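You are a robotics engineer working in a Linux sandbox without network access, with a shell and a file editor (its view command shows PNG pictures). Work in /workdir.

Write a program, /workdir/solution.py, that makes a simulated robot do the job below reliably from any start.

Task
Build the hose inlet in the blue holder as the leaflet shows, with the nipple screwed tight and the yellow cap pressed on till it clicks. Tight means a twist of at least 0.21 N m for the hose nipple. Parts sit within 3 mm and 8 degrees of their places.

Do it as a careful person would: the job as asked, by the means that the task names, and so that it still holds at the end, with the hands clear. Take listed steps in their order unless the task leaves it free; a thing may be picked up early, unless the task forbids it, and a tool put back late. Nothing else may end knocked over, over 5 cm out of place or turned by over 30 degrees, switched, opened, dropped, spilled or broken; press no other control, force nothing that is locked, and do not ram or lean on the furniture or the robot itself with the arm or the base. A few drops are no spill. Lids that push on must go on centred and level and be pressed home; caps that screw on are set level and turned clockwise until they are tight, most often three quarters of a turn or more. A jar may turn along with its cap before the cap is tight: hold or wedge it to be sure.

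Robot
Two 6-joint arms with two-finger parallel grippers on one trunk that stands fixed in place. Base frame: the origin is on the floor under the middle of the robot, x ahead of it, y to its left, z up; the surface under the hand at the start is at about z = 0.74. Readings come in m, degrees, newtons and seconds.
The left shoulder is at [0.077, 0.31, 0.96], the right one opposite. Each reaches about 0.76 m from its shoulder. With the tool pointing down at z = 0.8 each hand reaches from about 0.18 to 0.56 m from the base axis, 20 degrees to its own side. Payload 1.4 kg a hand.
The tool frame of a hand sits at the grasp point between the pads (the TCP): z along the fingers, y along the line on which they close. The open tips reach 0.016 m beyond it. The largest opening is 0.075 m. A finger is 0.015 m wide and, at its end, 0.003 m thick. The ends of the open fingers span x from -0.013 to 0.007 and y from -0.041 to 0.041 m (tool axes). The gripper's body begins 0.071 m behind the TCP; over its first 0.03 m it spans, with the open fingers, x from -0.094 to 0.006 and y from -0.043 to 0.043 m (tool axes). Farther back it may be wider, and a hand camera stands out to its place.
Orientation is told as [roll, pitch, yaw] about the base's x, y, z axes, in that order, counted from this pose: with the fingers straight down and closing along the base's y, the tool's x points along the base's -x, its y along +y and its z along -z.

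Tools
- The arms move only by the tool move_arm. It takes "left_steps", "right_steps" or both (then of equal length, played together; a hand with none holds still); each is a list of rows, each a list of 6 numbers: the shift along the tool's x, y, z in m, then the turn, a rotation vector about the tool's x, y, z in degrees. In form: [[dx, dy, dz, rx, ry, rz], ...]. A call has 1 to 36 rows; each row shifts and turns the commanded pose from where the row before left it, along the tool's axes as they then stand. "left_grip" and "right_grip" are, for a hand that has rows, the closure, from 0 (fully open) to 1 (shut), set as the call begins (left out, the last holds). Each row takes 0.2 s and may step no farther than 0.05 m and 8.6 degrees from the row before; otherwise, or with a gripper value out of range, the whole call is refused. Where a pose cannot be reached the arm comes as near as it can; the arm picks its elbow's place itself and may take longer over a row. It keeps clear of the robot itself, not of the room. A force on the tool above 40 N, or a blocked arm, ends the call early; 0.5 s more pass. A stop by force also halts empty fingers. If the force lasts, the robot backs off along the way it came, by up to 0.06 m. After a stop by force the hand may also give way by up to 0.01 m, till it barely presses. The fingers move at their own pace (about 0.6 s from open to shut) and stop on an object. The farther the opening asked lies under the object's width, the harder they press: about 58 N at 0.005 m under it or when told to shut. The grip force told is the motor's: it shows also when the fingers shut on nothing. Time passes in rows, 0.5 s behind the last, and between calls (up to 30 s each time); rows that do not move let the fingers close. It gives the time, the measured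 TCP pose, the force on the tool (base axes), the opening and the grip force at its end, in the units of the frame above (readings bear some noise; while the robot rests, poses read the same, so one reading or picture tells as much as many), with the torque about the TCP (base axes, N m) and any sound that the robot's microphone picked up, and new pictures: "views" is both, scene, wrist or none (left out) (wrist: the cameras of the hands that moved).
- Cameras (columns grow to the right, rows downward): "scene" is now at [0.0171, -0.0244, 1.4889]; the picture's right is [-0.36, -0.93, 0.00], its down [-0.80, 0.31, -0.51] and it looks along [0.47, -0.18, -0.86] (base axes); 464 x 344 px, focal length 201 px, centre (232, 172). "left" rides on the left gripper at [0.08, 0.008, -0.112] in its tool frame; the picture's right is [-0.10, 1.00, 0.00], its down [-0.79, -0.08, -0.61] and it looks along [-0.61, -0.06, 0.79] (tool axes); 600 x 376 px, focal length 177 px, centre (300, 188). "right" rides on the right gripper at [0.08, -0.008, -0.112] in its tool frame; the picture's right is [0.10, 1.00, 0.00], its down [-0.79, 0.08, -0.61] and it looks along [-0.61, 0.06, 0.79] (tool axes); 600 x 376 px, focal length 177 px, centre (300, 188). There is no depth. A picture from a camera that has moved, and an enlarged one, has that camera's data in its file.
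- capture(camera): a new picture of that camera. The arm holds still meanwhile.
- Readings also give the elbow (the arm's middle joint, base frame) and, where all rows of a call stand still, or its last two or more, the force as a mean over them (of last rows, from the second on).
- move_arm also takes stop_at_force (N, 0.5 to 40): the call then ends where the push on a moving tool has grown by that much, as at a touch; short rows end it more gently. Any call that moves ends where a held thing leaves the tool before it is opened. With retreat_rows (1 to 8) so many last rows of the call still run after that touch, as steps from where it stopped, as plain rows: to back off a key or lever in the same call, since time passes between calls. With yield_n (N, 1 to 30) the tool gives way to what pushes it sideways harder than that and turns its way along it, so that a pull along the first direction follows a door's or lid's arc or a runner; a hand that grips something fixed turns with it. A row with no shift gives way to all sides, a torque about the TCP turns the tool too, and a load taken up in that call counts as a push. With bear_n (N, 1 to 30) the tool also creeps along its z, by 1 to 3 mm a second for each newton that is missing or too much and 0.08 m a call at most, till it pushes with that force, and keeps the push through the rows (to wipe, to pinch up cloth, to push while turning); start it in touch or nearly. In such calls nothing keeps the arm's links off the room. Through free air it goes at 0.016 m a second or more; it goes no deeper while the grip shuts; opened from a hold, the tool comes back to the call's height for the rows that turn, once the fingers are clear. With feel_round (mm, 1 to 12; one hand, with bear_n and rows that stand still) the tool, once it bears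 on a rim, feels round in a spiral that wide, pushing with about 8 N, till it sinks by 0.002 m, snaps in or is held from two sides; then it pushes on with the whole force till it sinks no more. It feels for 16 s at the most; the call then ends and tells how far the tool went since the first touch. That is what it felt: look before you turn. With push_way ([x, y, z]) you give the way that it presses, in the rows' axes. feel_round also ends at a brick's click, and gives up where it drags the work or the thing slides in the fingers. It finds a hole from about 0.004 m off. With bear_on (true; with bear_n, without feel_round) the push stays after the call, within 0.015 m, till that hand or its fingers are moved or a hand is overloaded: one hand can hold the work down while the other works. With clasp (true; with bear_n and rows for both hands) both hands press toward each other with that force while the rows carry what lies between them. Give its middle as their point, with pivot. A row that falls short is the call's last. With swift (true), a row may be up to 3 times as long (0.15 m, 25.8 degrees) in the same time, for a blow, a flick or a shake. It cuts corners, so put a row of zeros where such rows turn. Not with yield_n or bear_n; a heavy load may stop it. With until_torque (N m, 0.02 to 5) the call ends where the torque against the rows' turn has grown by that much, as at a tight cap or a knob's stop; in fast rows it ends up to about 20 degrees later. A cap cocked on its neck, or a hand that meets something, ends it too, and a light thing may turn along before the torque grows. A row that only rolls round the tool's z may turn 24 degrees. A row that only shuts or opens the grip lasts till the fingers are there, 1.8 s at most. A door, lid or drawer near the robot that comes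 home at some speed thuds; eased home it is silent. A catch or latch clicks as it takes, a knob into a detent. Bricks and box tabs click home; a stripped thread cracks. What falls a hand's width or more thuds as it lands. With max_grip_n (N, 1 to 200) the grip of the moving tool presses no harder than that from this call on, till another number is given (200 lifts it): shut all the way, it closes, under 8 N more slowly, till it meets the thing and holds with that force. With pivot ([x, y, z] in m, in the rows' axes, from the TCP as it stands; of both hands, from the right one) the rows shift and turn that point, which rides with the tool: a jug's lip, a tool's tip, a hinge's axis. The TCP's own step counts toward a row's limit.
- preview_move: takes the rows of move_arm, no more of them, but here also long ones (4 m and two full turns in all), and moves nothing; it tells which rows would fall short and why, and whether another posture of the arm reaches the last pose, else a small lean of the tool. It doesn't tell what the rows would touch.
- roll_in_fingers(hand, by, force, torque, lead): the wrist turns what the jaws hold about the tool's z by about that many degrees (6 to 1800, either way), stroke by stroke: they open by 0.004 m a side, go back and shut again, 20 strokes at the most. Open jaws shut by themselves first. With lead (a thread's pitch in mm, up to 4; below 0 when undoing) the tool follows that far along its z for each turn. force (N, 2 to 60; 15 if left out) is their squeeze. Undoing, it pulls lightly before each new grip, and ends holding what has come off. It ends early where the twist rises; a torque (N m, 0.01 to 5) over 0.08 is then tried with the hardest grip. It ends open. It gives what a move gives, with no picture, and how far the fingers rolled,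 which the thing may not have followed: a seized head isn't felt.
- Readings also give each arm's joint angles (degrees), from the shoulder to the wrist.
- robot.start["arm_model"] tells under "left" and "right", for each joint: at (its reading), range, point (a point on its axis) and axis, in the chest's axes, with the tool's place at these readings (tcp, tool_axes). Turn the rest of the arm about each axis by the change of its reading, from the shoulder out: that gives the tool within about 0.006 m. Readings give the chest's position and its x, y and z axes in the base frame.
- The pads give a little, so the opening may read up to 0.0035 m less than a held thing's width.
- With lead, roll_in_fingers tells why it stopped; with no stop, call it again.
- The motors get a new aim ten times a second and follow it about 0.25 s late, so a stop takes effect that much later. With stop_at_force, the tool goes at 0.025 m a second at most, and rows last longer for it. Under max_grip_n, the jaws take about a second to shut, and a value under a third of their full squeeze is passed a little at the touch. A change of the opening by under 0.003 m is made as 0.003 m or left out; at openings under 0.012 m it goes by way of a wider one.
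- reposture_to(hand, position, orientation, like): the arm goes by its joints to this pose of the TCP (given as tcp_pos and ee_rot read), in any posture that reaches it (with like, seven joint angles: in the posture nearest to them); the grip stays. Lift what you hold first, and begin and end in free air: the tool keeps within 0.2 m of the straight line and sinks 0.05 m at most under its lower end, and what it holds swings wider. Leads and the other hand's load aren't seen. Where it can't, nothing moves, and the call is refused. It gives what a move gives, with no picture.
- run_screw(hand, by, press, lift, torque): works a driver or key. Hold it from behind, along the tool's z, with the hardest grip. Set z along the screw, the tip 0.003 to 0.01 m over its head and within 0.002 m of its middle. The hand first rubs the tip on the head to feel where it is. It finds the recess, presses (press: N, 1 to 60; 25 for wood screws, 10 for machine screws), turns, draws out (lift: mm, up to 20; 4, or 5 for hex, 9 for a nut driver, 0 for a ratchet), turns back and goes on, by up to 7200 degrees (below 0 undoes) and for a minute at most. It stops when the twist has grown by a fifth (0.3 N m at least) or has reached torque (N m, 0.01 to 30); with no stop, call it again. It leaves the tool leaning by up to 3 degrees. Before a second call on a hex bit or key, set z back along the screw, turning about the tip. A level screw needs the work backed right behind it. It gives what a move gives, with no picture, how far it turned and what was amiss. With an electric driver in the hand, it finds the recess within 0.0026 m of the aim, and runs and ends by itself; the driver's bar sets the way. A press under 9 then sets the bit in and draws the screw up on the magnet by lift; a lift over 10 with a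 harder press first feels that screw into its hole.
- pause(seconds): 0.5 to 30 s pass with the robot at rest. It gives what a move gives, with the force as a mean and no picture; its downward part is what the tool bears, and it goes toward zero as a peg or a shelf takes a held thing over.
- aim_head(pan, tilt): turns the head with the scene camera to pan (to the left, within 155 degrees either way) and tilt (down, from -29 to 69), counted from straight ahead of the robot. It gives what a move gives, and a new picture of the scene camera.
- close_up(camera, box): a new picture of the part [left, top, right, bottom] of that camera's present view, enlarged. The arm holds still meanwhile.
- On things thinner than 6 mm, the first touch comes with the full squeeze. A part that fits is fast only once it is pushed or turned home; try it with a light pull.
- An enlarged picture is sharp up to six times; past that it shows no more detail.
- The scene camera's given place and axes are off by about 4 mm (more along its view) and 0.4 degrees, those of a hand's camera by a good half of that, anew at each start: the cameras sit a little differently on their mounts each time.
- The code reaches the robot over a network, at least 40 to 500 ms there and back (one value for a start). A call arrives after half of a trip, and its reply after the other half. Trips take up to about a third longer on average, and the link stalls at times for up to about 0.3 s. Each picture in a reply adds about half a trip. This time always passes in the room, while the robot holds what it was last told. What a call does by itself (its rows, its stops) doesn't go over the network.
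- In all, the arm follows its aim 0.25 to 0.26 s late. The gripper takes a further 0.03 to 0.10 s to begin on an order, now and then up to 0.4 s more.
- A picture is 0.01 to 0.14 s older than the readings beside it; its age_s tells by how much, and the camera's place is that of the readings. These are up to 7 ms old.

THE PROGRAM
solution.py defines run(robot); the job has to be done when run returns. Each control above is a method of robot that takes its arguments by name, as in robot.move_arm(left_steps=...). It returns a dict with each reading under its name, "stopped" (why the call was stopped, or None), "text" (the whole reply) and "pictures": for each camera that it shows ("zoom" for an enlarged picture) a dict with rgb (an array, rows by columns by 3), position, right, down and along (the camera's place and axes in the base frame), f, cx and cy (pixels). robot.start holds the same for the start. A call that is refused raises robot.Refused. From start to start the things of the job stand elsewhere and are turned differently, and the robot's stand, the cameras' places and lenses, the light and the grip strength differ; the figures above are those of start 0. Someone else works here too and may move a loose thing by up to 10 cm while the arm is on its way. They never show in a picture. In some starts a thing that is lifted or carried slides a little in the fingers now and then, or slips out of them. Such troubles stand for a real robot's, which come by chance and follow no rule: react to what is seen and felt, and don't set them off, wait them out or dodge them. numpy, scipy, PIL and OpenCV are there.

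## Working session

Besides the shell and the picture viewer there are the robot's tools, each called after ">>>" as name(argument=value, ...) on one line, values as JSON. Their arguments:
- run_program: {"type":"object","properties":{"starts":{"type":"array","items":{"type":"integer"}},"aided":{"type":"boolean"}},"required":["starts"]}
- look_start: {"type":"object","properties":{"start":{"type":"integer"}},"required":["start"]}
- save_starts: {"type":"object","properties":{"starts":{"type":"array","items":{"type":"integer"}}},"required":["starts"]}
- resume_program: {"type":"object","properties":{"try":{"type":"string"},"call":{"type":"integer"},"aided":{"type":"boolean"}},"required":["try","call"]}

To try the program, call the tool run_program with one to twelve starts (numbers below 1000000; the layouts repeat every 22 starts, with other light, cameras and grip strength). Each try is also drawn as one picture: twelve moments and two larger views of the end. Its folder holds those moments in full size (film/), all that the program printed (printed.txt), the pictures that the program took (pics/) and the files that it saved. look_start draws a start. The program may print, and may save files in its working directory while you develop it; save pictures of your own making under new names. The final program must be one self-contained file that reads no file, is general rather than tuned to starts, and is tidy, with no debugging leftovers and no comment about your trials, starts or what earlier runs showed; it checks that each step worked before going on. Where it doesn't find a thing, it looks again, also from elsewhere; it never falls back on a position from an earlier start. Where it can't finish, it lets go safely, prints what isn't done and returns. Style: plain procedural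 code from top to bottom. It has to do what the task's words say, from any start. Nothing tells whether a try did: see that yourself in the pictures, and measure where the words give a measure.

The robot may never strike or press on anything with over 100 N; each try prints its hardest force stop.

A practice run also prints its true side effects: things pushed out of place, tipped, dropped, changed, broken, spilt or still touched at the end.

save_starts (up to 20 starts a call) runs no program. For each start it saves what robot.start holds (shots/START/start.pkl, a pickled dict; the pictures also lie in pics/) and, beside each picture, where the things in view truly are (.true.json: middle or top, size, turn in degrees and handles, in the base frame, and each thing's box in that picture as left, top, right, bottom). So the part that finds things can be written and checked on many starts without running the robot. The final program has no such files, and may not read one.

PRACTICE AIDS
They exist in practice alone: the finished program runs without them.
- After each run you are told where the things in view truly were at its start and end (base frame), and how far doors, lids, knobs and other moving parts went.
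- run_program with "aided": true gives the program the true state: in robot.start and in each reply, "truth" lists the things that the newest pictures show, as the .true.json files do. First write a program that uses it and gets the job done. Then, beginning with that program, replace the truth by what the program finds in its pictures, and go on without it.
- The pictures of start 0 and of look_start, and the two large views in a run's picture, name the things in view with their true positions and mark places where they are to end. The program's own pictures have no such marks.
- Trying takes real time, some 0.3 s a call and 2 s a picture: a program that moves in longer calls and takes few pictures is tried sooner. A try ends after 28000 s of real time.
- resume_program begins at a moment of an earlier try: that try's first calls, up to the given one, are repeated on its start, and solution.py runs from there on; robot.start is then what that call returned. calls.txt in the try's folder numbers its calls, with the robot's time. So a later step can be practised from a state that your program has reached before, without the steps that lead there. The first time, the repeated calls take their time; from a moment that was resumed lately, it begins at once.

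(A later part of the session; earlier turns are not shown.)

```bash
cd /workdir && cat src/60_motion.py
```

```text
# ---------------------------------------------------------------- moving

def rows_through(aim, poses):
    """The rows of move_arm that lead through the poses, rounded as the robot takes them, and where they end."""
    rows = []
    for pose in poses:
        step = offset(inv(aim) @ pose, np.eye(4))
        move, rotation = step[:3].round(4), np.degrees(step[3:]).round(2)
        rows.append([*move.tolist(), *rotation.tolist()])
        aim = aim @ nudged(np.eye(4), np.r_[move, np.radians(rotation)])
    return rows, aim


def straight(start, end, pace=0.012):
    change = offset(end, start)
    count = int(max(norm(change[:3]) / pace, np.degrees(norm(change[3:])) / 6)) + 1
    return [nudged(start, change * (k + 1) / count) for k in range(count)]


def by_joints(hand, start, end, pace=0.025):
    """Tool poses on the way from one set of joint angles to another."""
    count = 1
    while True:
        poses = tool_pose(hand, np.linspace(start, end, count + 1))
        steps = inv(poses[:-1]) @ poses[1:]
        cosines = (np.trace(steps[:, :3, :3], axis1=1, axis2=2) - 1) / 2
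        if norm(steps[:, :3, 3], axis=1).max() < pace and cosines.min() > np.cos(np.radians(7)):
            return list(poses[1:])
        count += 1 + count // 8


def halted(reply):
    return bool(reply['stopped']) or 'out of reach' in reply['text']


def play(hand, poses, **options):
    """Commands the poses (as the motors count them) in turn, and notices if a held part is lost."""
    while poses:
        rows, aim = rows_through(S['aim'][hand], tool_pose(hand, joints_for(hand, np.array(poses[:36]))))
        try:
            reply = S['robot'].move_arm(**{hand + '_steps': rows}, **options)
        except S['robot'].Refused as refusal:
            raise Trouble(str(refusal))
        S['aim'][hand], poses = aim, poses[36:]
        if halted(note(reply)):
            S['aim'][hand] = S['read'][hand]
            break
    if hand in S['held'] and not holding(hand):
        name, pose = S['held'].pop(hand)
        S['last'][name] = carry(true_tool(hand) @ pose, middle(name))
        raise Slip('the ' + name + ' slipped from the fingers')
    return reply


def holding(hand):
    return -0.006 < S['gap'][hand] - S['width'] < 0.003


def as_read(hand, pose):
    return tool_pose(hand, read_joints(hand, pose))


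def travel(hand, goal):
    """Takes the hand through the air to the goal, by a detour where things are in the way."""
    for _ in range(3):
        start = true_tool(hand)
        best = -np.inf, None
        for up, back in ((0, 0), (0.03, 0), (0.06, 0.02), (0.03, 0.07), (0.1, 0.06), (0.06, 0.14), (0.15, 0.15)):
            stops = [shift(*(up * Z + back * carry(turn(Z, heading(pose[:3, 3] - shoulder(hand))), -X))) @ pose
                     for pose in (start, goal)]
            stops = np.array([start] + stops * bool(up) + [goal])
            joints = np.clip(read_joints(hand, stops), LOWEST + 1, HIGHEST - 1)
            path = np.array([pose for a, b in zip(joints, joints[1:]) for pose in by_joints(hand, a, b)])
            truly = arm_shift(hand) @ tool_pose(hand, joints_for(hand, path) + joint_error(hand))
            room = np.minimum(*clearance(hand, np.r_[[start], truly], S['gap'][hand], load=S['held'].get(hand)))
            spare = room.min() - min(0.018, room[0] - 0.002, room[-1] - 0.002)
            best = max(best, (spare, list(path)), key=lambda result: result[0])
            if spare >= 0:
                break
        if best[0] < -0.014:
            raise Trouble('there is no free way for the ' + hand + ' hand')
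        reply = play(hand, straight(S['aim'][hand], best[1][0], 0.03) + best[1][1:])
        if not reply['stopped'] and norm(offset(goal, true_tool(hand))[:3]) < 0.02:
            return
    raise Trouble('the ' + hand + ' hand does not get where it should')


def is_at(hand, goal, across, along):
    """Whether the tool is at the goal, within these tolerances sideways and in height."""
    miss = offset(goal, true_tool(hand))
    return norm(miss[:2]) < across and abs(miss[2]) < along and norm(miss[3:]) < max(0.02, 20 * across)


def settle(hand, goal, across, along, tries=20):
    """Works the tool onto the goal against the joints' friction; tells whether it got there."""
    first_lead = offset(S['aim'][hand], S['read'][hand])[:3]
    # A lead of the command beyond this means that something is in the way; a stretched arm is softer.
    most_lead = 0.012 * max(1, 2 * norm((goal[:3, 3] - shoulder(hand))[:2])) ** 2
    for _ in range(tries):
        if is_at(hand, goal, across, along):
            return True
        miss = offset(goal, true_tool(hand))
        if is_at(hand, goal, 0.001, 0.002) or norm(miss[3:]) < 0.02 and is_at(hand, goal, 0.002, 0.003):
            # The last bit is made with the wrist, whose joints stick least.
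            aside = miss[:3] * [0.5, 0.5, 0]
            change = np.r_[aside + Z * 0.5 * miss[2] * (abs(miss[2]) > 0.7 * along), np.cross(aside, Z) / 0.2]
        else:
            change = miss * max(0.6, 1 - 0.0015 / norm(miss[:3]))
        reply = play(hand, straight(S['aim'][hand], nudged(S['aim'][hand], change), 0.005))
        if halted(reply) or norm(offset(S['aim'][hand], S['read'][hand])[:3] - first_lead) > most_lead:
            break
    return is_at(hand, goal, across, along)


def rise(hand, height):
    """Lifts the tool straight up, as far as it reaches."""
    while leeway(hand, shift(z=height) @ true_tool(hand)) < 1 and height > 0.015:
        height -= 0.005
    start = true_tool(hand)
    settle(hand, shift(z=min(height, 0.008)) @ start, 0.003, 0.003, 2)
    settle(hand, shift(z=height) @ start, 0.004, 0.004, 1)


def pressing(hand, tool, force):
    """The command under which the soft joints push the finger tips straight down with this force."""
    q = read_joints(hand, tool)
    levers = (carry(tool_pose(hand, q + 0.001 * np.eye(6)), [TIP])[:, 0, 2]
              - carry(tool_pose(hand, q), TIP)[2]) / np.radians(0.001)
    return tool_pose(hand, q - force * levers / STIFFNESS)


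def bear_down(hand, tool, forces, depth):
    """Presses down at this pose with each force in turn, until a cap clicks or the tool has sunk that deep."""
    lead = offset(S['aim'][hand], S['read'][hand]) * [1, 1, 0, 0, 0, 0]
    for force in forces:
        command = pressing(hand, tool, force)
        reply = play(hand, straight(S['aim'][hand], nudged(command, lead), 0.004))
        astray = offset(true_tool(hand), tool) - BENDING * offset(command, pressing(hand, tool, 0))
        trace_press(hand, force, astray)
        if S['clicked'] or halted(reply) or norm(astray[:2]) > 0.006 or astray[2] < -depth:
            break
        lead[:2] -= 0.4 * astray[:2]
    if not halted(reply):
        play(hand, straight(S['aim'][hand], as_read(hand, tool), 0.006))


def set_gap(hand, gap, force=200):
    closure = float(np.clip(1 - gap / 0.075, 0, 1))
    return play(hand, [S['aim'][hand]], **{hand + '_grip': closure}, max_grip_n=force)


def parking(hand):
    return hand_pose((0.2, 0.55 * SIDE[hand], 0.97), 45 * SIDE[hand])


def park(but=None):
    for hand in SIDE:
        if hand != but and norm(offset(parking(hand), true_tool(hand))[:3]) > 0.05:
            travel(hand, parking(hand))


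def viewpoint(hand, point, yaw, tilt, back, out=0.0):
    """A free tool pose that looks at the point, as near to the wanted one as the arm can reach."""
    azimuth = heading(point - shoulder(hand))
    poses = np.array([hand_pose(point, azimuth + yaw * (1 - more / 60), tilt + more) @ shift(out, 0, -back - farther)
                      for farther in (0, 0.03, 0.07) for more in range(0, 45, 5)])
    usable = (leeway(hand, poses) > 4) & (np.minimum(*clearance(hand, poses, S['gap'][hand])) > 0.015)
    return poses[usable][0] if usable.any() else None


def overlook(point, elevation, distance, bearing=0):
    """Brings a hand's camera to look at the point from about that elevation and bearing.

    Returns the hand, or None if neither can do so.
    """
    hands = sorted(SIDE, key=lambda hand: norm(point - shoulder(hand)) + 0.2 * norm(point - true_tool(hand)[:3, 3]))
    for lower, farther in ((0, 0), (0, 0.04), (8, 0.02), (16, 0.04), (24, 0.08)):
        for hand in hands:
            azimuth = heading(point - shoulder(hand))
            mount = true_mount(hand)
            poses = np.array([turn(Z, azimuth) @ turn(Y, -pitch) @ turn(X, lean) @ DOWN @ turn(Z, roll)
                              for pitch in range(-10, 51, 10) for lean in (-25, 0, 25) for roll in range(-90, 91, 30)])
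            sight = carry(turn(Z, azimuth + bearing) @ turn(Y, elevation - lower), -X) * (distance + farther)
            poses[:, :3, 3] = point + sight - poses[:, :3, :3] @ mount[:3, 3]
            seen = carry(inv(poses @ mount), [point])[:, 0]
            slant = seen[:, :2] / np.maximum(seen[:, 2:], 1e-3)
            poses = poses[(abs(slant[:, 0]) < 0.9) & (abs(slant[:, 1] + 0.3) < 0.42) & (leeway(hand, poses) > 5)]
            if len(poses):
                room, height = clearance(hand, poses, S['gap'][hand])
                poses = poses[(room > 0.02) & (height > 0.06)]
            if len(poses):
                park(but=hand)
                travel(hand, poses[norm(joints_for(hand, poses) - S['joints'][hand], axis=1).argmin()])
                return hand
    return None


def calibrate(hand):
    """Looks at the holder from several postures, which tells the errors of the arm's joints."""
    sightings, fingers = 0, False
    for yaw, tilt, back, out in ((0, 15, 0.1, 0.06), (75, 20, 0.08, 0.04), (30, 35, 0.07, 0),
                                 (-75, 20, 0.08, 0.04), (-20, 0, 0.08, 0.09)):
        goal = viewpoint(hand, carry(holder_pose(), [0, 0, 0.02]), yaw, tilt, back, out)
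        if goal is not None:
            travel(hand, goal)
            fingers = fingers or sight_fingers(hand)
            sightings += sight_holder(hand, rough=sightings < 2)
    park()
    if sightings < 3 or not fingers:
        raise Trouble('the ' + hand + ' arm could not be calibrated')
```

```bash
cd /workdir && cat src/75_handling.py
```

```text
# ---------------------------------------------------------------- taking and setting down

GRIP_FORCE = {'elbow': 30, 'strainer': 10, 'gasket': 8, 'nipple': 40, 'cap': 12}
# These parts are not round, and mirror their surroundings so that their outlines have gaps.
BRASS = 'elbow', 'nipple'


def about(point, rotation):
    return shift(*point) @ rotation @ shift(*-np.asarray(point))


def tips(gap):
    """The corners of the finger tips in the tool's frame."""
    return np.array([(x, side * gap / 2, z) for side in (-1, 1)
                     for x, z in ((0.006, 0.016), (-0.004, 0.016), (-0.01, 0.012))])


def best_fit(view, shape, guesses, radius, doubt, covers, level=True):
    """Fits the shape's outline from the guesses; with a radius, from where they best suit its colours.

    Returns (quality, pose).
    """
    starts = guesses[:1] if radius else guesses
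    for colour, solids, _ in shape[:2] if radius else []:
        starts = starts + [pose for _, pose in match(view, colour_mask(view, colour, covers), solids,
                                                     guesses, radius, level)[:4]]
    fits = [fit(view, shape, start, doubt(start), covers, reaches)[1::-1]
            for start in starts for reaches in (NARROW, MEDIUM, WIDE[1:])]
    return max(fits, key=lambda result: result[0])


def levelled(name, pose):
    """The pose without the slight lean that a fit leaves in a standing part."""
    if abs(pose[2, 2]) < 0.999:
        return pose
    lean = np.cross(pose[:3, 2], Z) * np.sign(pose[2, 2])
    return about(carry(pose, middle(name)), nudged(np.eye(4), np.r_[0, 0, 0, lean])) @ pose


def forget(name):
    S['last'][name] = carry(S['things'].pop(name), middle(name))


def locate(hand, name, radius=0.0):
    """Measures a resting part's pose with the hand's camera; if it is not about where it was, it is forgotten."""
    guess = S['things'][name]
    point = carry(guess, middle(name))
    view = look(hand, point, 2.4 * extent(name) + 2 * radius + 0.01)
    covers = covers_for(view, name, guess)
    guesses = [guess]
    if radius and (name == 'elbow' or not stands_level(name, guess)):
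        across = np.cross(guess[:3, 2], Z)
        pitches = (0, -12, 12, -24, 24) if name != 'elbow' and norm(across) > 0.5 else (0,)
        guesses = [about(point, turn(Z, yaw) @ turn(across / max(norm(across), 0.5), pitch)) @ guess @ turn(Z, roll)
                   for yaw in (0, -12, 12) for pitch in pitches for roll in (0, 20, 40)[:3 if name == 'nipple' else 1]]
    quality, pose = best_fit(view, SHAPES[name], guesses, radius, lambda start: doubt_of(name, start), covers)
    trace(name, view, SHAPES[name], pose, covers, quality, offset(pose, guess))
    if quality > 0.62 and credible(view, name, pose, covers):
        S['things'][name] = levelled(name, pose)
    else:
        forget(name)
    return name in S['things']


def find_closely(hand, name, point, width):
    """Searches a picture from the hand for the part, however it rests. Returns (quality, pose)."""
    view = look(hand, point, width)
    best = find(view, name, LEANS[name])
    if best[0] < 0.85:
        other = find(view, name, tumbled(name))
        best = other if other[0] > best[0] + 0.04 else best
    trace('sought ' + name, view, SHAPES[name], np.eye(4) if best[1] is None else best[1], (), best[0])
    return best


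def search(name):
    """Looks for a loose part with the head's camera, then with the hands' from several sides."""
    park()
    guess = survey_all()[name][1]
    S['things'].pop(name, None)
    likely = [] if guess is None else [carry(guess, middle(name))]
    likely += [np.r_[S['last'][name][:2], TABLE + 0.01]] if name in S['last'] else []
    likely += [carry(pose, 0.02 * Z) for other, pose in everything().items() if other in ('holder', 'board')]
    grid = [np.array([x, y, TABLE]) for y in (0.1, -0.1, 0.3, -0.3, 0.5, -0.5) for x in (0.33, 0.5, 0.65)]
    tours = [(point, bearing) for bearing in (0, 75, -75) for point in likely] + [(point, 0) for point in grid]
    best = 0.0, None
    for count, (point, bearing) in enumerate(tours):
        hand = overlook(point, 65, 0.2, bearing)
        if hand:
            quality, pose = find_closely(hand, name, point, 0.2)
            if quality > 0.5:
                closer = find_closely(hand, name, carry(pose, middle(name)), 2.4 * extent(name) + 0.03)
                best = max(best, closer, key=lambda result: result[0])
        if best[0] > (0.72 if count < 2 * len(likely) else 0.62):
            sunk = TABLE - np.vstack(solids_at(name, best[1]))[:, 2].min()
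            S['things'][name] = shift(z=max(sunk, 0)) @ levelled(name, best[1])
            return
    raise Impasse('the ' + name + ' was not found')


def sight_held(hand):
    """Measures how the part sits in the fingers; tells whether it was seen."""
    name, held = S['held'][hand]
    tool = true_tool(hand)
    guess, pads = tool @ held, tool @ shift(0, 0, 0.011)
    view = look(hand, carry(guess, middle(name)), 2.4 * extent(name) + 0.02)
    covers = covers_for(view, name, guess)

    def doubt(start, scale):
        slide = doubt_about(start, (2 * scale, 0.3, scale), (0.5, 5 * scale, 1), pads)
        return slide + doubt_about(start, 0, (0, 0, 3 + 3 * scale), start)

    quality, pose = best_fit(view, SHAPES[name], [guess], 0, lambda start: doubt(start, 0.3), covers)
    if quality < 0.85:
        spins = (0, -15, 15, -30, 30) if name in BRASS else (0,)
        guesses = [pads @ turn(Y, swing) @ inv(pads) @ guess @ turn(Z, spin)
                   for swing in (0, -10, 10, -20, 20, -32, 32, -45, 45) for spin in spins]
        moved = best_fit(view, SHAPES[name], guesses, 0.01, lambda start: doubt(start, 1.5), covers, level=False)
        if moved[0] > max(quality + 0.1, 0.7) or moved[0] > max(quality + 0.25, 0.52):
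            quality, pose = moved
    trace('held ' + name, view, SHAPES[name], pose, covers, quality, offset(inv(pads) @ pose, inv(pads) @ guess))
    seen = quality > (0.4 if name in BRASS else 0.65)
    if seen:
        S['held'][hand] = name, inv(tool) @ pose
    return seen


def nearest(name, pose, grip, tool):
    """The tool pose for this grip on the part that is most like the given one."""
    spin = 0
    if name != 'elbow':
        wanted = inv(pose) @ tool @ inv(grip)
        spin = np.degrees(np.arctan2(wanted[1, 0] - wanted[0, 1], wanted[0, 0] + wanted[1, 1]))
    return pose @ turn(Z, spin) @ grip


def pick(name, move):
    """Takes the part as planned and lifts it; returns False if it lies otherwise than the plan assumed."""
    hand, grip, planned = move['hand'], move['grip'], move['tool']
    S['width'], S['trying'] = move['width'], (hand, planned)
    park(but=hand)
    if norm(offset(backed(planned, HOVER), true_tool(hand))) > 0.01:
        travel(hand, backed(planned, HOVER))
    set_gap(hand, S['width'] + OPENING)
    if not locate(hand, name, 0.02):
        S['failed'].append(S['trying'])
        return False
    tool = nearest(name, S['things'][name], grip, planned)
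    change = offset(tool, planned)
    if norm(change[:3]) > 0.009 or norm(change[3:]) > np.radians(10) or not feasible(hand, name, tool, [name]):
        return False
    settle(hand, backed(tool, 0.016), 0.002, 0.002)
    if not locate(hand, name):
        raise Trouble('the ' + name + ' is not where it was')
    tool = shift(*carry(nearest(name, S['things'][name], grip, tool), PAD) - carry(tool, PAD)) @ tool
    # A part that seems to lie a little over or under the bench's top shows how far the arm's height is off here.
    above = np.vstack(solids_at(name, S['things'][name]))[:, 2].min() - TABLE
    corners = carry(tool, np.r_[tips(S['width']), tips(S['width'] + OPENING)])
    corners -= Z * max(above, -0.003) * (above < 0.004)
    room = min([corners[:, 2].min() - TABLE] + [distance_to(other, pose, corners).min()
                                                for other, pose in everything().items() if other != name])
    if not settle(hand, shift(z=max(-room, 0)) @ tool, 0.0007, 0.0007) and not is_at(hand, tool, 0.003, 0.003):
        raise Trouble('the hand does not get to the ' + name)
    if room < 0 and name in SCRAPE:
        play(hand, straight(S['aim'][hand], shift(z=-SCRAPE[name]) @ S['aim'][hand], 0.002))
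    trace_state('at grip', hand, tool)
    set_gap(hand, 0, GRIP_FORCE[name])
    trace_state('gripped', hand, tool)
    held = inv(true_tool(hand)) @ S['things'][name]
    held[1, 3] -= carry(inv(true_tool(hand)) @ tool, PAD)[1]
    forget(name)
    if not holding(hand):
        raise Trouble('the fingers missed the ' + name)
    S['held'][hand] = name, held
    rise(hand, HOVER)
    sight_held(hand)
    return True


def let_go(hand, lift=HOVER - 0.01):
    """Opens the fingers and draws the hand off."""
    if hand in S['held']:
        name, pose = S['held'].pop(hand)
        S['last'][name] = carry(true_tool(hand) @ pose, middle(name))
    set_gap(hand, max(S['gap'][hand], S['width']) + OPENING)
    settle(hand, backed(true_tool(hand), 0.015), 0.003, 0.003, 2)
    rise(hand, lift)


def tool_for(move, target):
    """The tool pose that puts the held part at the target, with its turn about its own axis as planned."""
    name, held = S['held'][move['hand']]
    return nearest(name, target, inv(held), move['target'] @ move['grip'])


def set_down(name, move):
    """Lowers the part onto the bench and leaves it there."""
    hand = move['hand']
    held = S['held'][hand][1]
    tool = tool_for(move, move['target'])
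    lowest = carry(tool, np.vstack(solids_at(name, held) + [tips(S['width'])]))[:, 2].min()
    tool = shift(z=TABLE - lowest) @ tool
    settle(hand, shift(z=0.005) @ tool, 0.002, 0.002)
    settle(hand, shift(z=-0.002) @ tool, 0.002, 0.001, 3)
    trace_state('down', hand, tool)
    let_go(hand)
    S['things'][name] = tool @ held
    locate(hand, name, 0.02)


def convey(name, move, seat):
    """Carries the held part to above its station, or to another if it has slid too far. Returns the move."""
    hand = move['hand']
    S['trying'] = hand, move['target'] @ move['grip']
    for attempt in range(3):
        tool = tool_for(move, move['target'])
        if not feasible(hand, name, tool if move['seated'] else shift(z=0.004) @ tool,
                        list(S['built']) * move['seated']):
            move = plan(name, seat, move)
        elif attempt:
            break
        travel(hand, shift(z=0.032) @ tool_for(move, move['target']))
        sight_held(hand)
    return move
```

```bash
cd /workdir && cat src/80_assembly.py
```

```text
# ---------------------------------------------------------------- the inlet in its holder

ORDER = ['elbow', 'strainer', 'gasket', 'nipple', 'cap']
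THIN = 'strainer', 'gasket'
POCKET_FLOOR, SOCKET_HEIGHT, NIPPLE_LENGTH = 0.02, 0.042, 0.052
# How far below its entry the foot of each part is when the fingers let go, and when it has come to rest.
CARRIED_DEPTH = {'elbow': 0.012, 'strainer': 0.008, 'gasket': -0.004, 'nipple': 0.003, 'cap': 0.015}
RESTING_DEPTH = {'elbow': 0.012, 'strainer': 0.0252, 'gasket': 0.0115, 'nipple': 0.003, 'cap': 0.0162}


def floor():
    """The middle of the pocket's floor: the foot of the upright inlet."""
    return holder_pose() @ shift(z=POCKET_FLOOR)


def built(name):
    return holder_pose() @ S['built'][name]


def entry(name):
    """The middle of the opening that the part goes into, or of the barb's end that it goes over."""
    if name == 'elbow':
        return holder_pose() @ shift(z=NEST[:, 2].max())
    if name == 'cap':
        return shift(*carry(built('nipple'), NIPPLE_LENGTH * Z))
    return shift(*carry(built('elbow'), SOCKET_HEIGHT * Z))


def depth_of(name):
    below, top = ('nipple', NIPPLE_LENGTH) if name == 'cap' else ('elbow', SOCKET_HEIGHT)
    return top - (inv(S['built'][below]) @ S['built'][name])[2, 3]


def is_fast(name):
    """Whether the nipple has caught its thread or the cap has clicked, so that it cannot have come loose."""
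    return name in S['built'] and (name == 'nipple' and depth_of(name) > 0.0045 or name == 'cap' and S['clicked'])


def sight_inlet(hand):
    """Measures how the elbow, with what is on it, sits in the pocket, where it has play and can be left leaning."""
    seat, last = floor(), built('elbow')
    names = [name for name in ('elbow', 'nipple', 'cap') if name in S['built']]
    solids = [solid for name in names for solid in solids_at(name, inv(last) @ built(name))]
    height = np.vstack(solids)[:, 2].max()
    view = look(hand, carry(seat, height / 2 * Z), height + 0.04)
    shape, covers = [('yellow', solids, [])], covers_for(view, 'elbow', seat, names)
    upright = shift(*last[:2, 3], seat[2, 3]) @ turn(Z, heading(last[:3, 0]))
    quality, pose = best_fit(view, shape, [upright, seat], 0,
                             lambda start: doubt_about(start, (0.8, 0.8, 0.1), (0.15, 0.15, 2)), covers)
    leaning = [last] + [seat @ shift(z=0.001) @ turn(axis, 4) for axis in (X, Y, -X, -Y)]
    other = best_fit(view, shape, leaning, 0, lambda start: doubt_about(start, (0.6, 0.6, 0.4), 2.5), covers)
    quality, pose = other if other[0] > quality + 0.12 else (quality, pose)
    trace('inlet', view, shape, pose, covers, quality, offset(inv(seat) @ pose, np.eye(4)))
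    if quality > 0.55:
        S['built'] = {name: inv(holder_pose()) @ pose @ inv(last) @ built(name) for name in S['built']}
    return quality > 0.55


def leans():
    error = offset(built('elbow'), floor())
    return norm(error[3:5]) > np.radians(1.6) or error[2] > 0.0012 or norm(error[:2]) > 0.002


def sight_fitted(hand, name):
    """Measures the depth and turn of the nipple or the cap; tells whether it stands straight on the inlet."""
    last = built(name)
    view = look(hand, carry(last, middle(name)), 2 * extent(name) + 0.02)
    covers = covers_for(view, name, last)
    for rises in ((0,), (0, -0.003, 0.003, -0.006, 0.006)):
        guesses = [last @ shift(z=up) @ turn(Z, yaw) for up in rises for yaw in yaws_of(name, np.eye(4), 10)]
        quality, pose = best_fit(view, SHAPES[name], guesses, 0,
                                 lambda start: doubt_about(start, (0.6, 0.6, 1.5), (1.5, 1.5, 8)), covers)
        if quality > 0.75:
            break
    seen = inv(built('elbow')) @ pose
    trace('fitted ' + name, view, SHAPES[name], pose, covers, quality, offset(seen, np.eye(4)))
    straight = quality > 0.65 and angle_between(seen[:3, 2], Z) < 6 and norm(seen[:2, 3]) < 0.0035
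    if straight:
        S['built'][name] = S['built']['elbow'] @ shift(z=seen[2, 3]) @ turn(Z, heading(seen[:3, 0]))
    return straight


def sight_socket(hand, name):
    """Tells whether the strainer or the gasket is 'seated' in the socket, lies 'askew' there or is 'absent'."""
    mouth = built('elbow') @ shift(z=SOCKET_HEIGHT)
    view = look(hand, mouth[:3, 3], 0.04)

    def disc(radius, depth):
        return paint(view['rgb'].shape[:2], [project(view, carry(mouth, turned((radius, -depth))))]) > 0

    depth = 1000 * RESTING_DEPTH['gasket'] - 2.4 * (name == 'gasket')
    window = disc(8.8, 1)
    ring = disc(8, depth) & ~disc(6.4, depth) & window
    outside = disc(3.8, depth) & window
    if name == 'gasket':
        shows = tone('red', view['rgb']) > 0.25
        outside &= disc(3.8, depth + 2.4)
        outside |= disc(11, 0) & ~disc(10.2, depth) & ~disc(10.2, depth + 2.4)
    else:
        bright = view['rgb'].max(2)
        shows = (tone('yellow', view['rgb']) < 0.3) & (bright > 0.35 * np.percentile(bright[disc(11, 0)], 80))
    trace_socket(name, view, shows, ring, outside)
    if shows[ring].mean() > 0.85 and shows[outside].mean() < 0.05:
        return 'seated'
    return 'askew' if shows[disc(11, 0)].mean() > 0.12 else 'absent'


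def inlet_grip(height, pad, gap, spins, sweep=0):
    """Chooses how to reach the upright inlet with the pad at this height on its axis.

    Returns the hand, the tool's pose in the floor's frame and how far, up to sweep, it can then turn clockwise.
    """
    turns = np.arange(0, sweep + 1, 10)
    best = -np.inf, None
    for hand in SIDE:
        for slant in range(0, 50, 5):
            grips = turn(Z, spins[:, None] - turns) @ hand_pose(height * Z, 0, slant) @ shift(*-np.array(pad))
            tools = floor() @ grips
            spare = leeway(hand, tools)
            usable = spare > 3
            usable[:, 0] &= leeway(hand, shift(z=0.035) @ tools[:, 0]) > 2
            if usable.any():
                usable[usable] = clearance(hand, tools[usable], gap, list(S['built']))[0] > 0.006
            usable = np.cumprod(usable, 1) > 0
            reach = 10 * usable.sum(1) - 10
            score = (reach - 2 * abs(slant - 8) + np.where(usable, spare, 15).min(1).clip(0, 15)
                     - 30 * norm(tools[:, 0, :3, 3] - true_tool(hand)[:3, 3], axis=1) - 1000 * (reach < 0))
            index = score.argmax()
            best = max(best, (score[index], hand, grips[index, 0], reach[index]), key=lambda result: result[0])
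    if best[3] < min(sweep, 30):
        raise Trouble('no hand can get round the inlet')
    trace_note('inlet_grip', best[1], 'tilt', angle_between(best[2][:3, 2], -Z), 'sweep', best[3])
    return best[1:]


def approach(hand, grip, gap):
    """Takes the opened hand to above a grip on the inlet, and measures anew where that is."""
    park(but=hand)
    travel(hand, shift(z=0.035) @ floor() @ grip)
    set_gap(hand, gap)
    if not sight_holder(hand):
        raise Trouble('the holder is not to be seen')
    sight_inlet(hand)


def as_it_leans(grip):
    elbow = built('elbow')
    return elbow @ turn(Z, -heading(S['built']['elbow'][:3, 0])) @ grip


def relax(hand):
    """Takes back what the command lies beyond the tool, so that nothing springs when the fingers open."""
    play(hand, straight(S['aim'][hand], S['read'][hand], 0.004))


def straighten():
    """Takes hold of the leaning inlet by its topmost part and sets it upright."""
    name = [name for name in ('elbow', 'nipple', 'cap') if name in S['built']][-1]
    height, width = HOLDS[name][0][:2]
    S['width'] = width / 1000
    height = (inv(S['built']['elbow']) @ S['built'][name])[2, 3] + height / 1000
    hand, grip, _ = inlet_grip(height, PAD, S['width'] + OPENING, SPINS)
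    approach(hand, grip, S['width'] + OPENING)
    settle(hand, shift(z=0.02) @ as_it_leans(grip), 0.002, 0.002)
    settle(hand, as_it_leans(grip), 0.001, 0.001)
    set_gap(hand, 0, GRIP_FORCE[name])
    settle(hand, floor() @ grip, 0.0005, 0.001, 8)
    let_go(hand)
    S['built'] = {other: shift(z=POCKET_FLOOR) @ inv(S['built']['elbow']) @ pose for other, pose in S['built'].items()}


def jog():
    """Reaches into the socket with the shut finger tips and presses on what lies askew there, each time elsewhere."""
    S['width'] = 0
    S['jogs'] += 1
    hand, grip, _ = inlet_grip(SOCKET_HEIGHT, (0, 0, TIP[2]), 0, 135 * S['jogs'] + np.arange(-30, 31, 15))
    approach(hand, grip, 0)
    settle(hand, shift(z=0.008) @ as_it_leans(grip), 0.001, 0.002)
    sight_holder(hand)
    settle(hand, shift(z=0.002) @ as_it_leans(grip), 0.0006, 0.002)
    bear_down(hand, shift(z=-0.003) @ as_it_leans(grip), (0, 2, 4, 7, 11, 15, 19), 0.005)
    settle(hand, shift(z=0.004) @ as_it_leans(grip), 0.002, 0.002, 4)
    rise(hand, HOVER)


def judge(hand, name):
    """Tells whether the part is 'seated', 'askew' or 'absent'."""
    found = sight_inlet(hand)
    if name in THIN:
        return sight_socket(hand, name)
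    if name != 'elbow':
        found = sight_fitted(hand, name) and depth_of(name) > 0.5 * RESTING_DEPTH[name]
        if found and leans():
            sight_inlet(hand)
    return 'seated' if found else 'absent'


def in_place(name):
    """Looks whether the part is in its seat, and puts right a leaning inlet or a part that lies askew."""
    if name not in S['built']:
        base = floor() if name == 'elbow' else built('elbow')
        height = entry(name)[2, 3] - RESTING_DEPTH[name] - base[2, 3]
        S['built'][name] = inv(holder_pose()) @ base @ shift(z=height)
    states = []
    for bearing in (0, 45, -45) * 4:
        hand = overlook(entry(name)[:3, 3], 72 if name in THIN else 45, 0.17, bearing)
        if not (hand and sight_holder(hand)):
            continue
        states.append(judge(hand, name))
        trace_note(name, states[-1], 'leans', leans())
        if states[-1] == 'seated' and not leans():
            return True
        if states[-1] == 'seated':
            straighten()
        elif states[-1] == 'askew':
            jog()
        elif states[-3:] == ['absent'] * 3 and not is_fast(name):
            del S['built'][name]
            return False
    raise Impasse('the ' + name + ' is not seen to sit as it should')


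# ---------------------------------------------------------------- putting the parts in

def sight_all(name, hand):
    """Measures the holder, the held part and the inlet from where the hand is."""
    if not (sight_holder(hand) and sight_held(hand)):
        raise Trouble('the ' + name + ' cannot be seen against the holder')
    if S['built']:
        sight_inlet(hand)


def line_up(name, move, height, across, along):
    """Holds the part at that height over its entry, correcting and looking in turn.

    Returns the tool's pose that has the part's foot at the entry.
    """
    hand = move['hand']
    tool = tool_for(move, entry(name))
    for attempt in range(6):
        if min(leeway(hand, shift(z=height) @ tool), leeway(hand, tool)) < 0.5:
            raise Trouble('the ' + name + ' cannot be held over its place')
        settle(hand, shift(z=height) @ tool, 0.8 * across, 0.8 * along)
        if S['aim'][hand][2, 3] < S['read'][hand][2, 3] - 0.011:
            raise Trouble('the ' + name + ' meets something over its place')
        sight_all(name, hand)
        tool = tool_for(move, entry(name))
        trace_state(f'line_up {height:.4f}', hand, shift(z=height) @ tool)
        if is_at(hand, shift(z=height) @ tool, across * (1 + attempt / 5), along * (1 + attempt / 5)):
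            return tool
    raise Trouble('the ' + name + ' cannot be lined up')


def put_in(name, move):
    """Lowers the held part into its place and lets go. Thin parts fall the last bit: the fingers do not fit in."""
    hand = move['hand']
    sight_all(name, hand)
    tips_below = -carry(inv(S['held'][hand][1]), tips(S['width']))[:, 2].min()
    line_up(name, move, max(tips_below, 0) + 0.009, 0.002, 0.003)
    if name in THIN:
        tips_below = -carry(inv(S['held'][hand][1]), tips(S['width']))[:, 2].min()
        line_up(name, move, tips_below + 0.003, 0.00055, 0.0014)
        return let_go(hand)
    for _ in range(3):
        tool = line_up(name, move, 0.003, 0.0009, 0.0016)
        for depth in np.arange(CARRIED_DEPTH[name] + 0.002, 0, -0.004)[::-1]:
            settle(hand, shift(z=-depth) @ tool, 0.001, 0.0012, 3)
            reached = tool[2, 3] - true_tool(hand)[2, 3]
            trace_state(f'depth {depth:.3f}', hand, tool)
            if reached < depth - 0.0035:
                break
        if reached > 0.6 * CARRIED_DEPTH[name]:
            return let_go(hand)
        settle(hand, shift(z=0.006) @ tool, 0.002, 0.002, 4)
    raise Trouble('the ' + name + ' does not go in')


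def recover(trouble):
    """After a setback: sets down what is still held, and frees the hand that was at work."""
    print('Trying again:', trouble)
    if S['trying'] and not isinstance(trouble, Slip):
        S['failed'].append(S['trying'])
    S['trying'] = None
    for hand in SIDE:
        if norm(offset(parking(hand), true_tool(hand))[:3]) > 0.05:
            try:
                relax(hand)
                if hand in S['held']:
                    name = S['held'][hand][0]
                    rise(hand, 0.03)
                    set_down(name, convey(name, plan(name, None, S['move']), None))
            except Trouble as further:
                print('Letting go:', further)
            if hand in S['held'] or np.min(clearance(hand, true_tool(hand)[None], S['gap'][hand])) < 0.012:
                let_go(hand)


def shift_once(name, seat):
    """Moves a loose part one station on: into its seat, or to a free spot on the way there."""
    if name not in S['things']:
        search(name)
    try:
        S['move'] = plan(name, seat)
    except Trouble:
        forget(name)
        raise
    if pick(name, S['move']):
        move = convey(name, S['move'], seat)
        (put_in if move['seated'] else set_down)(name, move)


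def make_room():
    """Moves parts away that stand so close to the nest that the inlet would hide or block them."""
    def room(name):
        return norm((carry(S['things'][name], middle(name)) - floor()[:3, 3])[:2]) - extent(name)

    for name in ORDER[1:]:
        # What the head's camera has seen beside the holder is checked from close by.
        if name in S['things'] and room(name) < 0.05:
            forget(name)
        for _ in range(6):
            try:
                if name not in S['things']:
                    search(name)
                if room(name) > 0.034:
                    break
                shift_once(name, None)
            except Trouble as trouble:
                recover(trouble)


def install(name):
    """Brings the part to its seat and checks that it is there, trying again after each setback."""
    S['failed'] = []
    for _ in range(16):
        try:
            near = name in S['last'] and norm((S['last'][name] - floor()[:3, 3])[:2]) < 0.04
            if near and name not in S['things'] and in_place(name):
                return
            shift_once(name, entry(name) @ shift(z=-CARRIED_DEPTH[name]))
        except Trouble as trouble:
            if not is_fast(name):
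                S['built'].pop(name, None)
            recover(trouble)
    raise Trouble('the ' + name + ' could not be put in')
```

```bash
cd /workdir && cat src/85_fastening.py src/90_main.py dev/wrap.py && cat src/70_planning.py
```

```text
# ---------------------------------------------------------------- screwing and pressing

TIGHT = 0.38
THREAD_DEPTH = 0.0075


def swing(hand, grip, start, end, lead=np.zeros(6), step=6):
    """Turns the tool about the inlet's axis, clockwise as the angle grows. Returns the twist that it meets."""
    angles = np.linspace(start, end, int(abs(end - start) / step) + 2)
    poses = [nudged(as_read(hand, floor() @ turn(Z, -angle) @ grip), lead) for angle in angles]
    reply = play(hand, straight(S['aim'][hand], poses[0]) + poses[1:])
    if halted(reply):
        raise Trouble('the hand was stopped while turning')
    return reply[hand + '_moment'][2]


def stroke(hand, grip, angles, press, step, limit=np.inf):
    """Turns what the fingers hold through the angles, keeping to its axis, unless the twist reaches the limit.

    Returns the twists that were read.
    """
    lead, twists = np.r_[0, 0, -press, 0, 0, 0], []
    for start, end in zip(angles, angles[1:]):
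        twists.append(swing(hand, grip, start, end, lead, step))
        goal = floor() @ turn(Z, -end) @ grip
        lead[:2] = np.clip(lead[:2] + 0.5 * offset(goal, true_tool(hand))[:2], -0.006, 0.006)
        trace_twist(hand, goal)
        if np.mean(twists[-2:]) > limit and len(twists) > 1 or abs(S['gap'][hand] - S['width']) > 0.003:
            break
    relax(hand)
    return twists


def nipple_yaw():
    return heading(S['built']['nipple'][:3, 0])


def run_down():
    """Screws the nipple in by its barb, which slips in the fingers before the thread could strip.

    Returns the twist that the hand reads while the nipple runs freely.
    """
    S['width'], first_depth = 0.0127, depth_of('nipple')
    hand, first, reach = inlet_grip(SOCKET_HEIGHT - first_depth + 0.038, PAD, 0.026, np.arange(0, 360, 10), 150)
    # The hexagon repeats every 60 degrees, so only other strokes show whether it has followed.
    sweep = max(angle for angle in (30, 40, 80, 90, 100, 140, 150) if angle <= reach)
    approach(hand, first, 0.026)
    settle(hand, as_it_leans(first), 0.002, 0.002)
    expected, twists = None, []
    for _ in range(2200 // sweep):
        if not (sight_holder(hand) and sight_fitted(hand, 'nipple')):
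            raise Trouble('the nipple does not stand straight in the socket')
        trace_note('depth', depth_of('nipple'), 'behind', None if expected is None else wrapped(nipple_yaw() - expected, 60))
        if expected is not None and abs(wrapped(nipple_yaw() - expected, 60)) > 12 and depth_of('nipple') > THREAD_DEPTH:
            let_go(hand, 0.02)
            return np.median(twists)
        grip = shift(z=first_depth - depth_of('nipple')) @ first
        settle(hand, floor() @ grip, 0.001, 0.0015, 6)
        set_gap(hand, 0, 35)
        twists += stroke(hand, grip, np.linspace(0, sweep, sweep // 35 + 2), 0.003, 6)
        expected = nipple_yaw() - sweep
        set_gap(hand, 0.026)
        swing(hand, grip, sweep, 0)
    raise Trouble('the nipple does not run down its thread')


def tighten(drag):
    """Takes the nipple by its hexagon and turns it until the twist has grown by TIGHT over the drag."""
    S['width'] = 0.026
    for _ in range(8):
        yaw = nipple_yaw()
        hand, grip, sweep = inlet_grip(SOCKET_HEIGHT - depth_of('nipple') + 0.02, PAD, 0.042,
                                       yaw + np.arange(30, 360, 60), 60)
        approach(hand, grip, 0.042)
        settle(hand, shift(z=0.012) @ as_it_leans(grip), 0.002, 0.002)
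        if not (sight_holder(hand) and sight_fitted(hand, 'nipple')):
            raise Trouble('the hexagon is not to be seen')
        grip = turn(Z, wrapped(nipple_yaw() - yaw, 60)) @ grip
        settle(hand, floor() @ grip, 0.0007, 0.001, 10)
        set_gap(hand, 0)
        trace_state('hex', hand, floor() @ grip)
        twists = [0, 0]
        if abs(S['gap'][hand] - 0.0254) < 0.0015:
            twists = stroke(hand, grip, np.arange(0, sweep - 5, 2), 0.001, 1, drag + TIGHT)
        set_gap(hand, 0.042)
        sight_fitted(hand, 'nipple')
        rise(hand, 0.05)
        if np.mean(twists[-2:]) > drag + TIGHT:
            print('The nipple is tightened to about %.2f N m.' % (np.mean(twists[-2:]) - drag))
            return
    raise Trouble('the nipple does not get tight')


def screw():
    tighten(run_down())


def press():
    """Presses the cap down with the shut finger tips, harder and harder until it clicks."""
    S['width'] = 0
    height = SOCKET_HEIGHT - depth_of('nipple') + NIPPLE_LENGTH - depth_of('cap') + 0.021
    hand, grip, _ = inlet_grip(height, TIP, 0, SPINS)
    approach(hand, grip, 0)
    settle(hand, shift(z=0.012) @ as_it_leans(grip), 0.002, 0.002)
    sight_holder(hand)
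    settle(hand, shift(z=0.004) @ floor() @ grip, 0.001, 0.002)
    bear_down(hand, floor() @ grip, (0, 3, 6, 10, 14, 18, 22, 25, 28, 30, 32, 33, 34, 34, 34, 35, 36, 38, 40), 0.015)
    rise(hand, 0.03)
    if not S['clicked']:
        raise Trouble('the cap has not clicked')


def fasten(name, action):
    """Puts the part in, makes it fast and checks its seat once more, trying again after each setback."""
    done = False
    for _ in range(6):
        install(name)
        if done:
            return
        try:
            action()
            done = True
        except Trouble as trouble:
            recover(trouble)
    raise Trouble('the ' + name + ' could not be made fast')


# ---------------------------------------------------------------- the job

def prepare(robot):
    S.update(robot=robot, lens=dict(robot.start['pictures']), things={}, last={}, held={}, built={},
             failed=[], trying=None, width=0, jogs=0, clicked=False)
    start_calibration(robot.start)
    for hand in SIDE:
        play(hand, by_joints(hand, joints_for(hand, S['aim'][hand]), joints_for(hand, parking(hand)), 0.04))
    find_fixtures()
    survey_all()
    for hand in SIDE:
        calibrate(hand)
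    survey_all()


def run(robot):
    steps = [('elbow into the holder', lambda: install('elbow')),
             ('strainer into the elbow', lambda: install('strainer')),
             ('gasket onto the strainer', lambda: install('gasket')),
             ('nipple screwed tight', lambda: fasten('nipple', screw)),
             ('cap pressed on', lambda: fasten('cap', press))]
    try:
        prepare(robot)
        make_room()
        while steps:
            steps[0][1]()
            print('Done:', steps.pop(0)[0])
            trace_save(steps)
    except (Trouble, Impasse) as trouble:
        print('Given up:', trouble)
        print('Not done:', ', '.join(words for words, _ in steps))
    try:
        park()
    except Trouble as trouble:
        print('The hands are not parked:', trouble)
_run = run
def run(robot):
    dev_run(robot, _run)
    sys.stdout.flush()
# ---------------------------------------------------------------- choosing grips
# A grip is the tool's pose in the part's frame. A station is a pose of the part, given as all the
# poses that amount to the same. Where no grip suits both ends, the part is set down on the way.

SPINS = np.arange(0, 360, 15)
HOVER = 0.045
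ACROSS, ENDWISE = [np.eye(4)], [turn(X, 90), turn(X, -90)]
# Where a part may be taken, best first: (height on its axis, width, whether with the very tips, turns of the hand).
HOLDS = {'elbow': [(36, 25, False, turn(Z, SPINS)), (12, 26, False, turn(Z, SPINS[::12])),
                   (13, 20, False, shift(0.03) @ turn(Y, 90) @ turn(Z, SPINS[::2]))],
         'strainer': [(13.2, 18, True, ACROSS), (4, 12.4, False, ACROSS), (4, 12.4, True, ACROSS),
                      (6.85, 13.7, True, ENDWISE)],
         'gasket': [(1.2, 18, True, ACROSS)],
         'nipple': [(35, 12.7, False, ACROSS), (42, 12.7, False, ACROSS), (39, 12.7, True, ACROSS),
                    (16, 30, False, ACROSS), (26, 52, False, ENDWISE), (3, 19.2, False, ACROSS)],
         'cap': [(14, 19, False, ACROSS), (14, 19, True, ACROSS), (1, 21.8, True, ACROSS),
                 (10.5, 21, True, ENDWISE)]}
SLANTS = np.r_[-180:-60:15, -60:60:5, 60:180:15]
OPENING = 0.013
# The middle of the pads, and the edge of the finger tips that presses, in the tool's frame.
PAD, TIP = (-0.0015, 0, 0.01), (0.004, 0, 0.016)
# A flat part is pinched with the finger tips on what it lies on.
SCRAPE = {'gasket': 0.003}
# Leans from which a part that is let go falls onto its side.
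TIPPED = {'strainer': [turn(Y, 105)], 'cap': [turn(Y, 115)]}


def grip_pose(height, shallow, slant, way):
    pad = (0.0009 + 0.0027 * np.tanh(wrapped(slant, 180) / 12), 0, 0.0132) if shallow else PAD
    return shift(z=height / 1000) @ way @ hand_pose((0, 0, 0), 0, slant) @ shift(*-np.array(pad))


def grips_for(name):
    """All grips in which the fingers touch the part only where they should: (pose, width, rank)."""
    grips = []
    for rank, (height, width, shallow, ways) in enumerate(HOLDS[name]):
        points = np.array([finger_balls(width / 1000 + more)[:, :3] for more in (0.003, OPENING)])
        for slant in [0] if ways is ENDWISE else SLANTS:
            for pose in (grip_pose(height, shallow, slant, way) for way in ways):
                if (distance_to(name, np.eye(4), carry(pose, points)).min(1) > (0.001, 0.0035)).all():
                    grips.append((pose, width / 1000, rank))
    return grips


def alike(name, pose):
    """The poses that a round part cannot be told from, one of them with its y axis level."""
    if name == 'elbow':
        return pose[None]
    level = 0 if stands_level(name, pose) else heading(pose[2])
    return pose @ turn(Z, level + SPINS)


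def backed(tool, distance):
    """The tool drawn off a part: upward, but not along the line on which the fingers close."""
    way = Z - tool[..., 2:3, 1] * tool[..., :3, 1]
    moved = tool.copy()
    moved[..., :3, 3] += distance * way / norm(way, axis=-1, keepdims=True)
    return moved


def grip_costs(hand, name, station, grips, skip, hover=HOVER):
    """For each grip: how awkward it is at this station, and the best tool pose for it."""
    tools = station[:, None] @ np.array([grip[0] for grip in grips])
    widths = np.broadcast_to([grip[1] for grip in grips], tools.shape[:2])
    cost = np.full(tools.shape[:2], np.inf)
    usable = (abs(tools[..., 2, 1]) < 0.65) & (tools[..., 2, 2] < -0.5)
    usable[usable] = leeway(hand, tools[usable]) > 2.5
    usable[usable] = np.minimum(leeway(hand, shift(z=hover) @ tools[usable]),
                                leeway(hand, backed(tools[usable], hover))) > 2
    for width in np.unique(widths[usable]):
        chosen = usable & (widths == width)
        poses = tools[chosen]
        room, height = clearance(hand, shift(z=SCRAPE.get(name, 0)) @ poses, width + OPENING, skip)
        for above in (0.02, hover):
            room = np.minimum(room, clearance(hand, backed(poses, above), width + OPENING, skip)[0])
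        tilt = np.degrees(np.arccos(np.clip(-poses[:, 2, 2], -1, 1)))
        spare = leeway(hand, poses)
        awkward = ((tilt / 40) ** 2 + 6 * poses[:, 2, 1] ** 2 + 4 * np.exp(-room / 0.004) + 3 * np.exp(-spare / 7)
                   + 10 * (room < 0.001) + 10 * (spare < 4) + 10 * (height < 0))
        for other, pose in S['failed']:
            awkward += 3 * (other == hand) * (norm((poses - pose)[:, :3] * [1, 1, 1, 20], axis=(1, 2)) < 0.5)
        cost[chosen] = np.where(np.minimum(room, height) > -0.002, awkward, np.inf)
    best = cost.argmin(0), np.arange(len(grips))
    return cost[best] + [0.2 * grip[2] ** 2 for grip in grips], tools[best]


def free_spots(name):
    """Clear places on the bench where a part can be set down: for either hand, and for both."""
    grid = np.array([(x, y, TABLE) for x in np.arange(0.32, 0.49, 0.02) for y in np.arange(-0.4, 0.41, 0.02)])
    room = np.min([distance_to(other, pose, grid + 0.005 * Z) for other, pose in everything().items()
                   if other != name], 0)
    return [grid[np.argmin(norm(grid[:, :2] - (0.37, y), axis=1) - 5 * np.minimum(room, 0.085))]
            for y in (-0.18, 0, 0.18)]


def seat_cost(name, grip):
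    """Parts go in best from a hand that is nearly upright, and must be held by their upper end."""
    pose, _, rank = grip
    slant = np.degrees(np.arctan2(-pose[2, 0], -pose[2, 2]))
    if rank > (name == 'nipple') or abs(slant - 8) > (35 if HOLDS[name][0][2] else 45):
        return np.inf
    return ((slant - 10) / 22) ** 2


def plan(name, seat, begun=None):
    """The next move toward the seat (None: toward any free spot); of a begun move, the grip is kept.

    A move tells the hand, the grip, the tool's pose at the part and the station that the part goes to.
    """
    grips = grips_for(name)
    if begun:
        grip = inv(S['held'][begun['hand']][1])
        grips.append((grip if name == 'elbow' else turn(Z, 90 - heading(grip[:3, 1])) @ grip,
                      begun['width'], begun['rank']))
    now = begun['tool'] @ inv(begun['grip']) if begun else S['things'][name]
    stations = [alike(name, now)] + ([] if seat is None else [alike(name, seat)])
    for spot in free_spots(name):
        for lean in LEANS[name] + TIPPED.get(name, []) if now[2, 2] < 0.9 else LEANS[name][:1]:
            if lean[2, 2] > now[2, 2] - 0.5 and (lean[2, 2] > -0.9 or name == 'elbow'):
                yaws = SPINS[::2] if name == 'elbow' or lean[2, 2] < 0.9 else SPINS[:1]
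                stations += [alike(name, pose) for pose in resting(name, lean, spot, yaws)]
    costs, tools = [], []
    for index, station in enumerate(stations):
        seated = index == 1 and seat is not None
        skip = [name] + list(S['built']) * seated
        results = [grip_costs(hand, name, station, grips, skip, HOVER - 0.01 * seated) for hand in SIDE]
        costs.append(np.concatenate([result[0] for result in results]))
        tools.append(np.concatenate([result[1] for result in results]))
        if begun and index == 0:
            costs[0] = np.array([0 if hand == begun['hand'] and grip is grips[-1] else np.inf
                                 for hand in SIDE for grip in grips])
        if seated:
            costs[1] += [seat_cost(name, grip) for grip in grips] * 2
            if (costs[0] + costs[1]).min() < 3:
                break
    costs = np.array(costs)
    to_go = np.zeros(len(costs)) if seat is None else np.where(np.arange(len(costs)) == 1, 0, np.inf)
    to_go[0] = np.inf
    for _ in range(3):
        onward = (costs + to_go[:, None]).min(0)
        to_go[1:] = np.minimum(to_go, 3 + (costs + onward).min(1))[1:]
    total = costs[0] + costs + to_go[:, None]
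    if np.isinf(total.min()):
        raise Trouble('there is no way to take the ' + name)
    station, choice = np.unravel_index(total.argmin(), total.shape)
    grip, width, rank = grips[choice % len(grips)]
    trace_plan(name, total.min(), len(costs), station, grip, rank, tools[0][choice], tools[station][choice])
    return {'hand': list(SIDE)[choice // len(grips)], 'grip': grip, 'width': width, 'rank': rank,
            'tool': now @ grip if begun else tools[0][choice], 'target': tools[station][choice] @ inv(grip),
            'seated': bool(station == 1 and seat is not None)}


def feasible(hand, name, tool, skip):
    """Whether the hand can still get to this pose and away from it."""
    room, height = clearance(hand, shift(z=SCRAPE.get(name, 0)) @ tool[None], S['width'] + OPENING, skip)
    return min(leeway(hand, tool), leeway(hand, backed(tool, 0.02))) > 2 and min(room[0], height[0]) > -0.003
```

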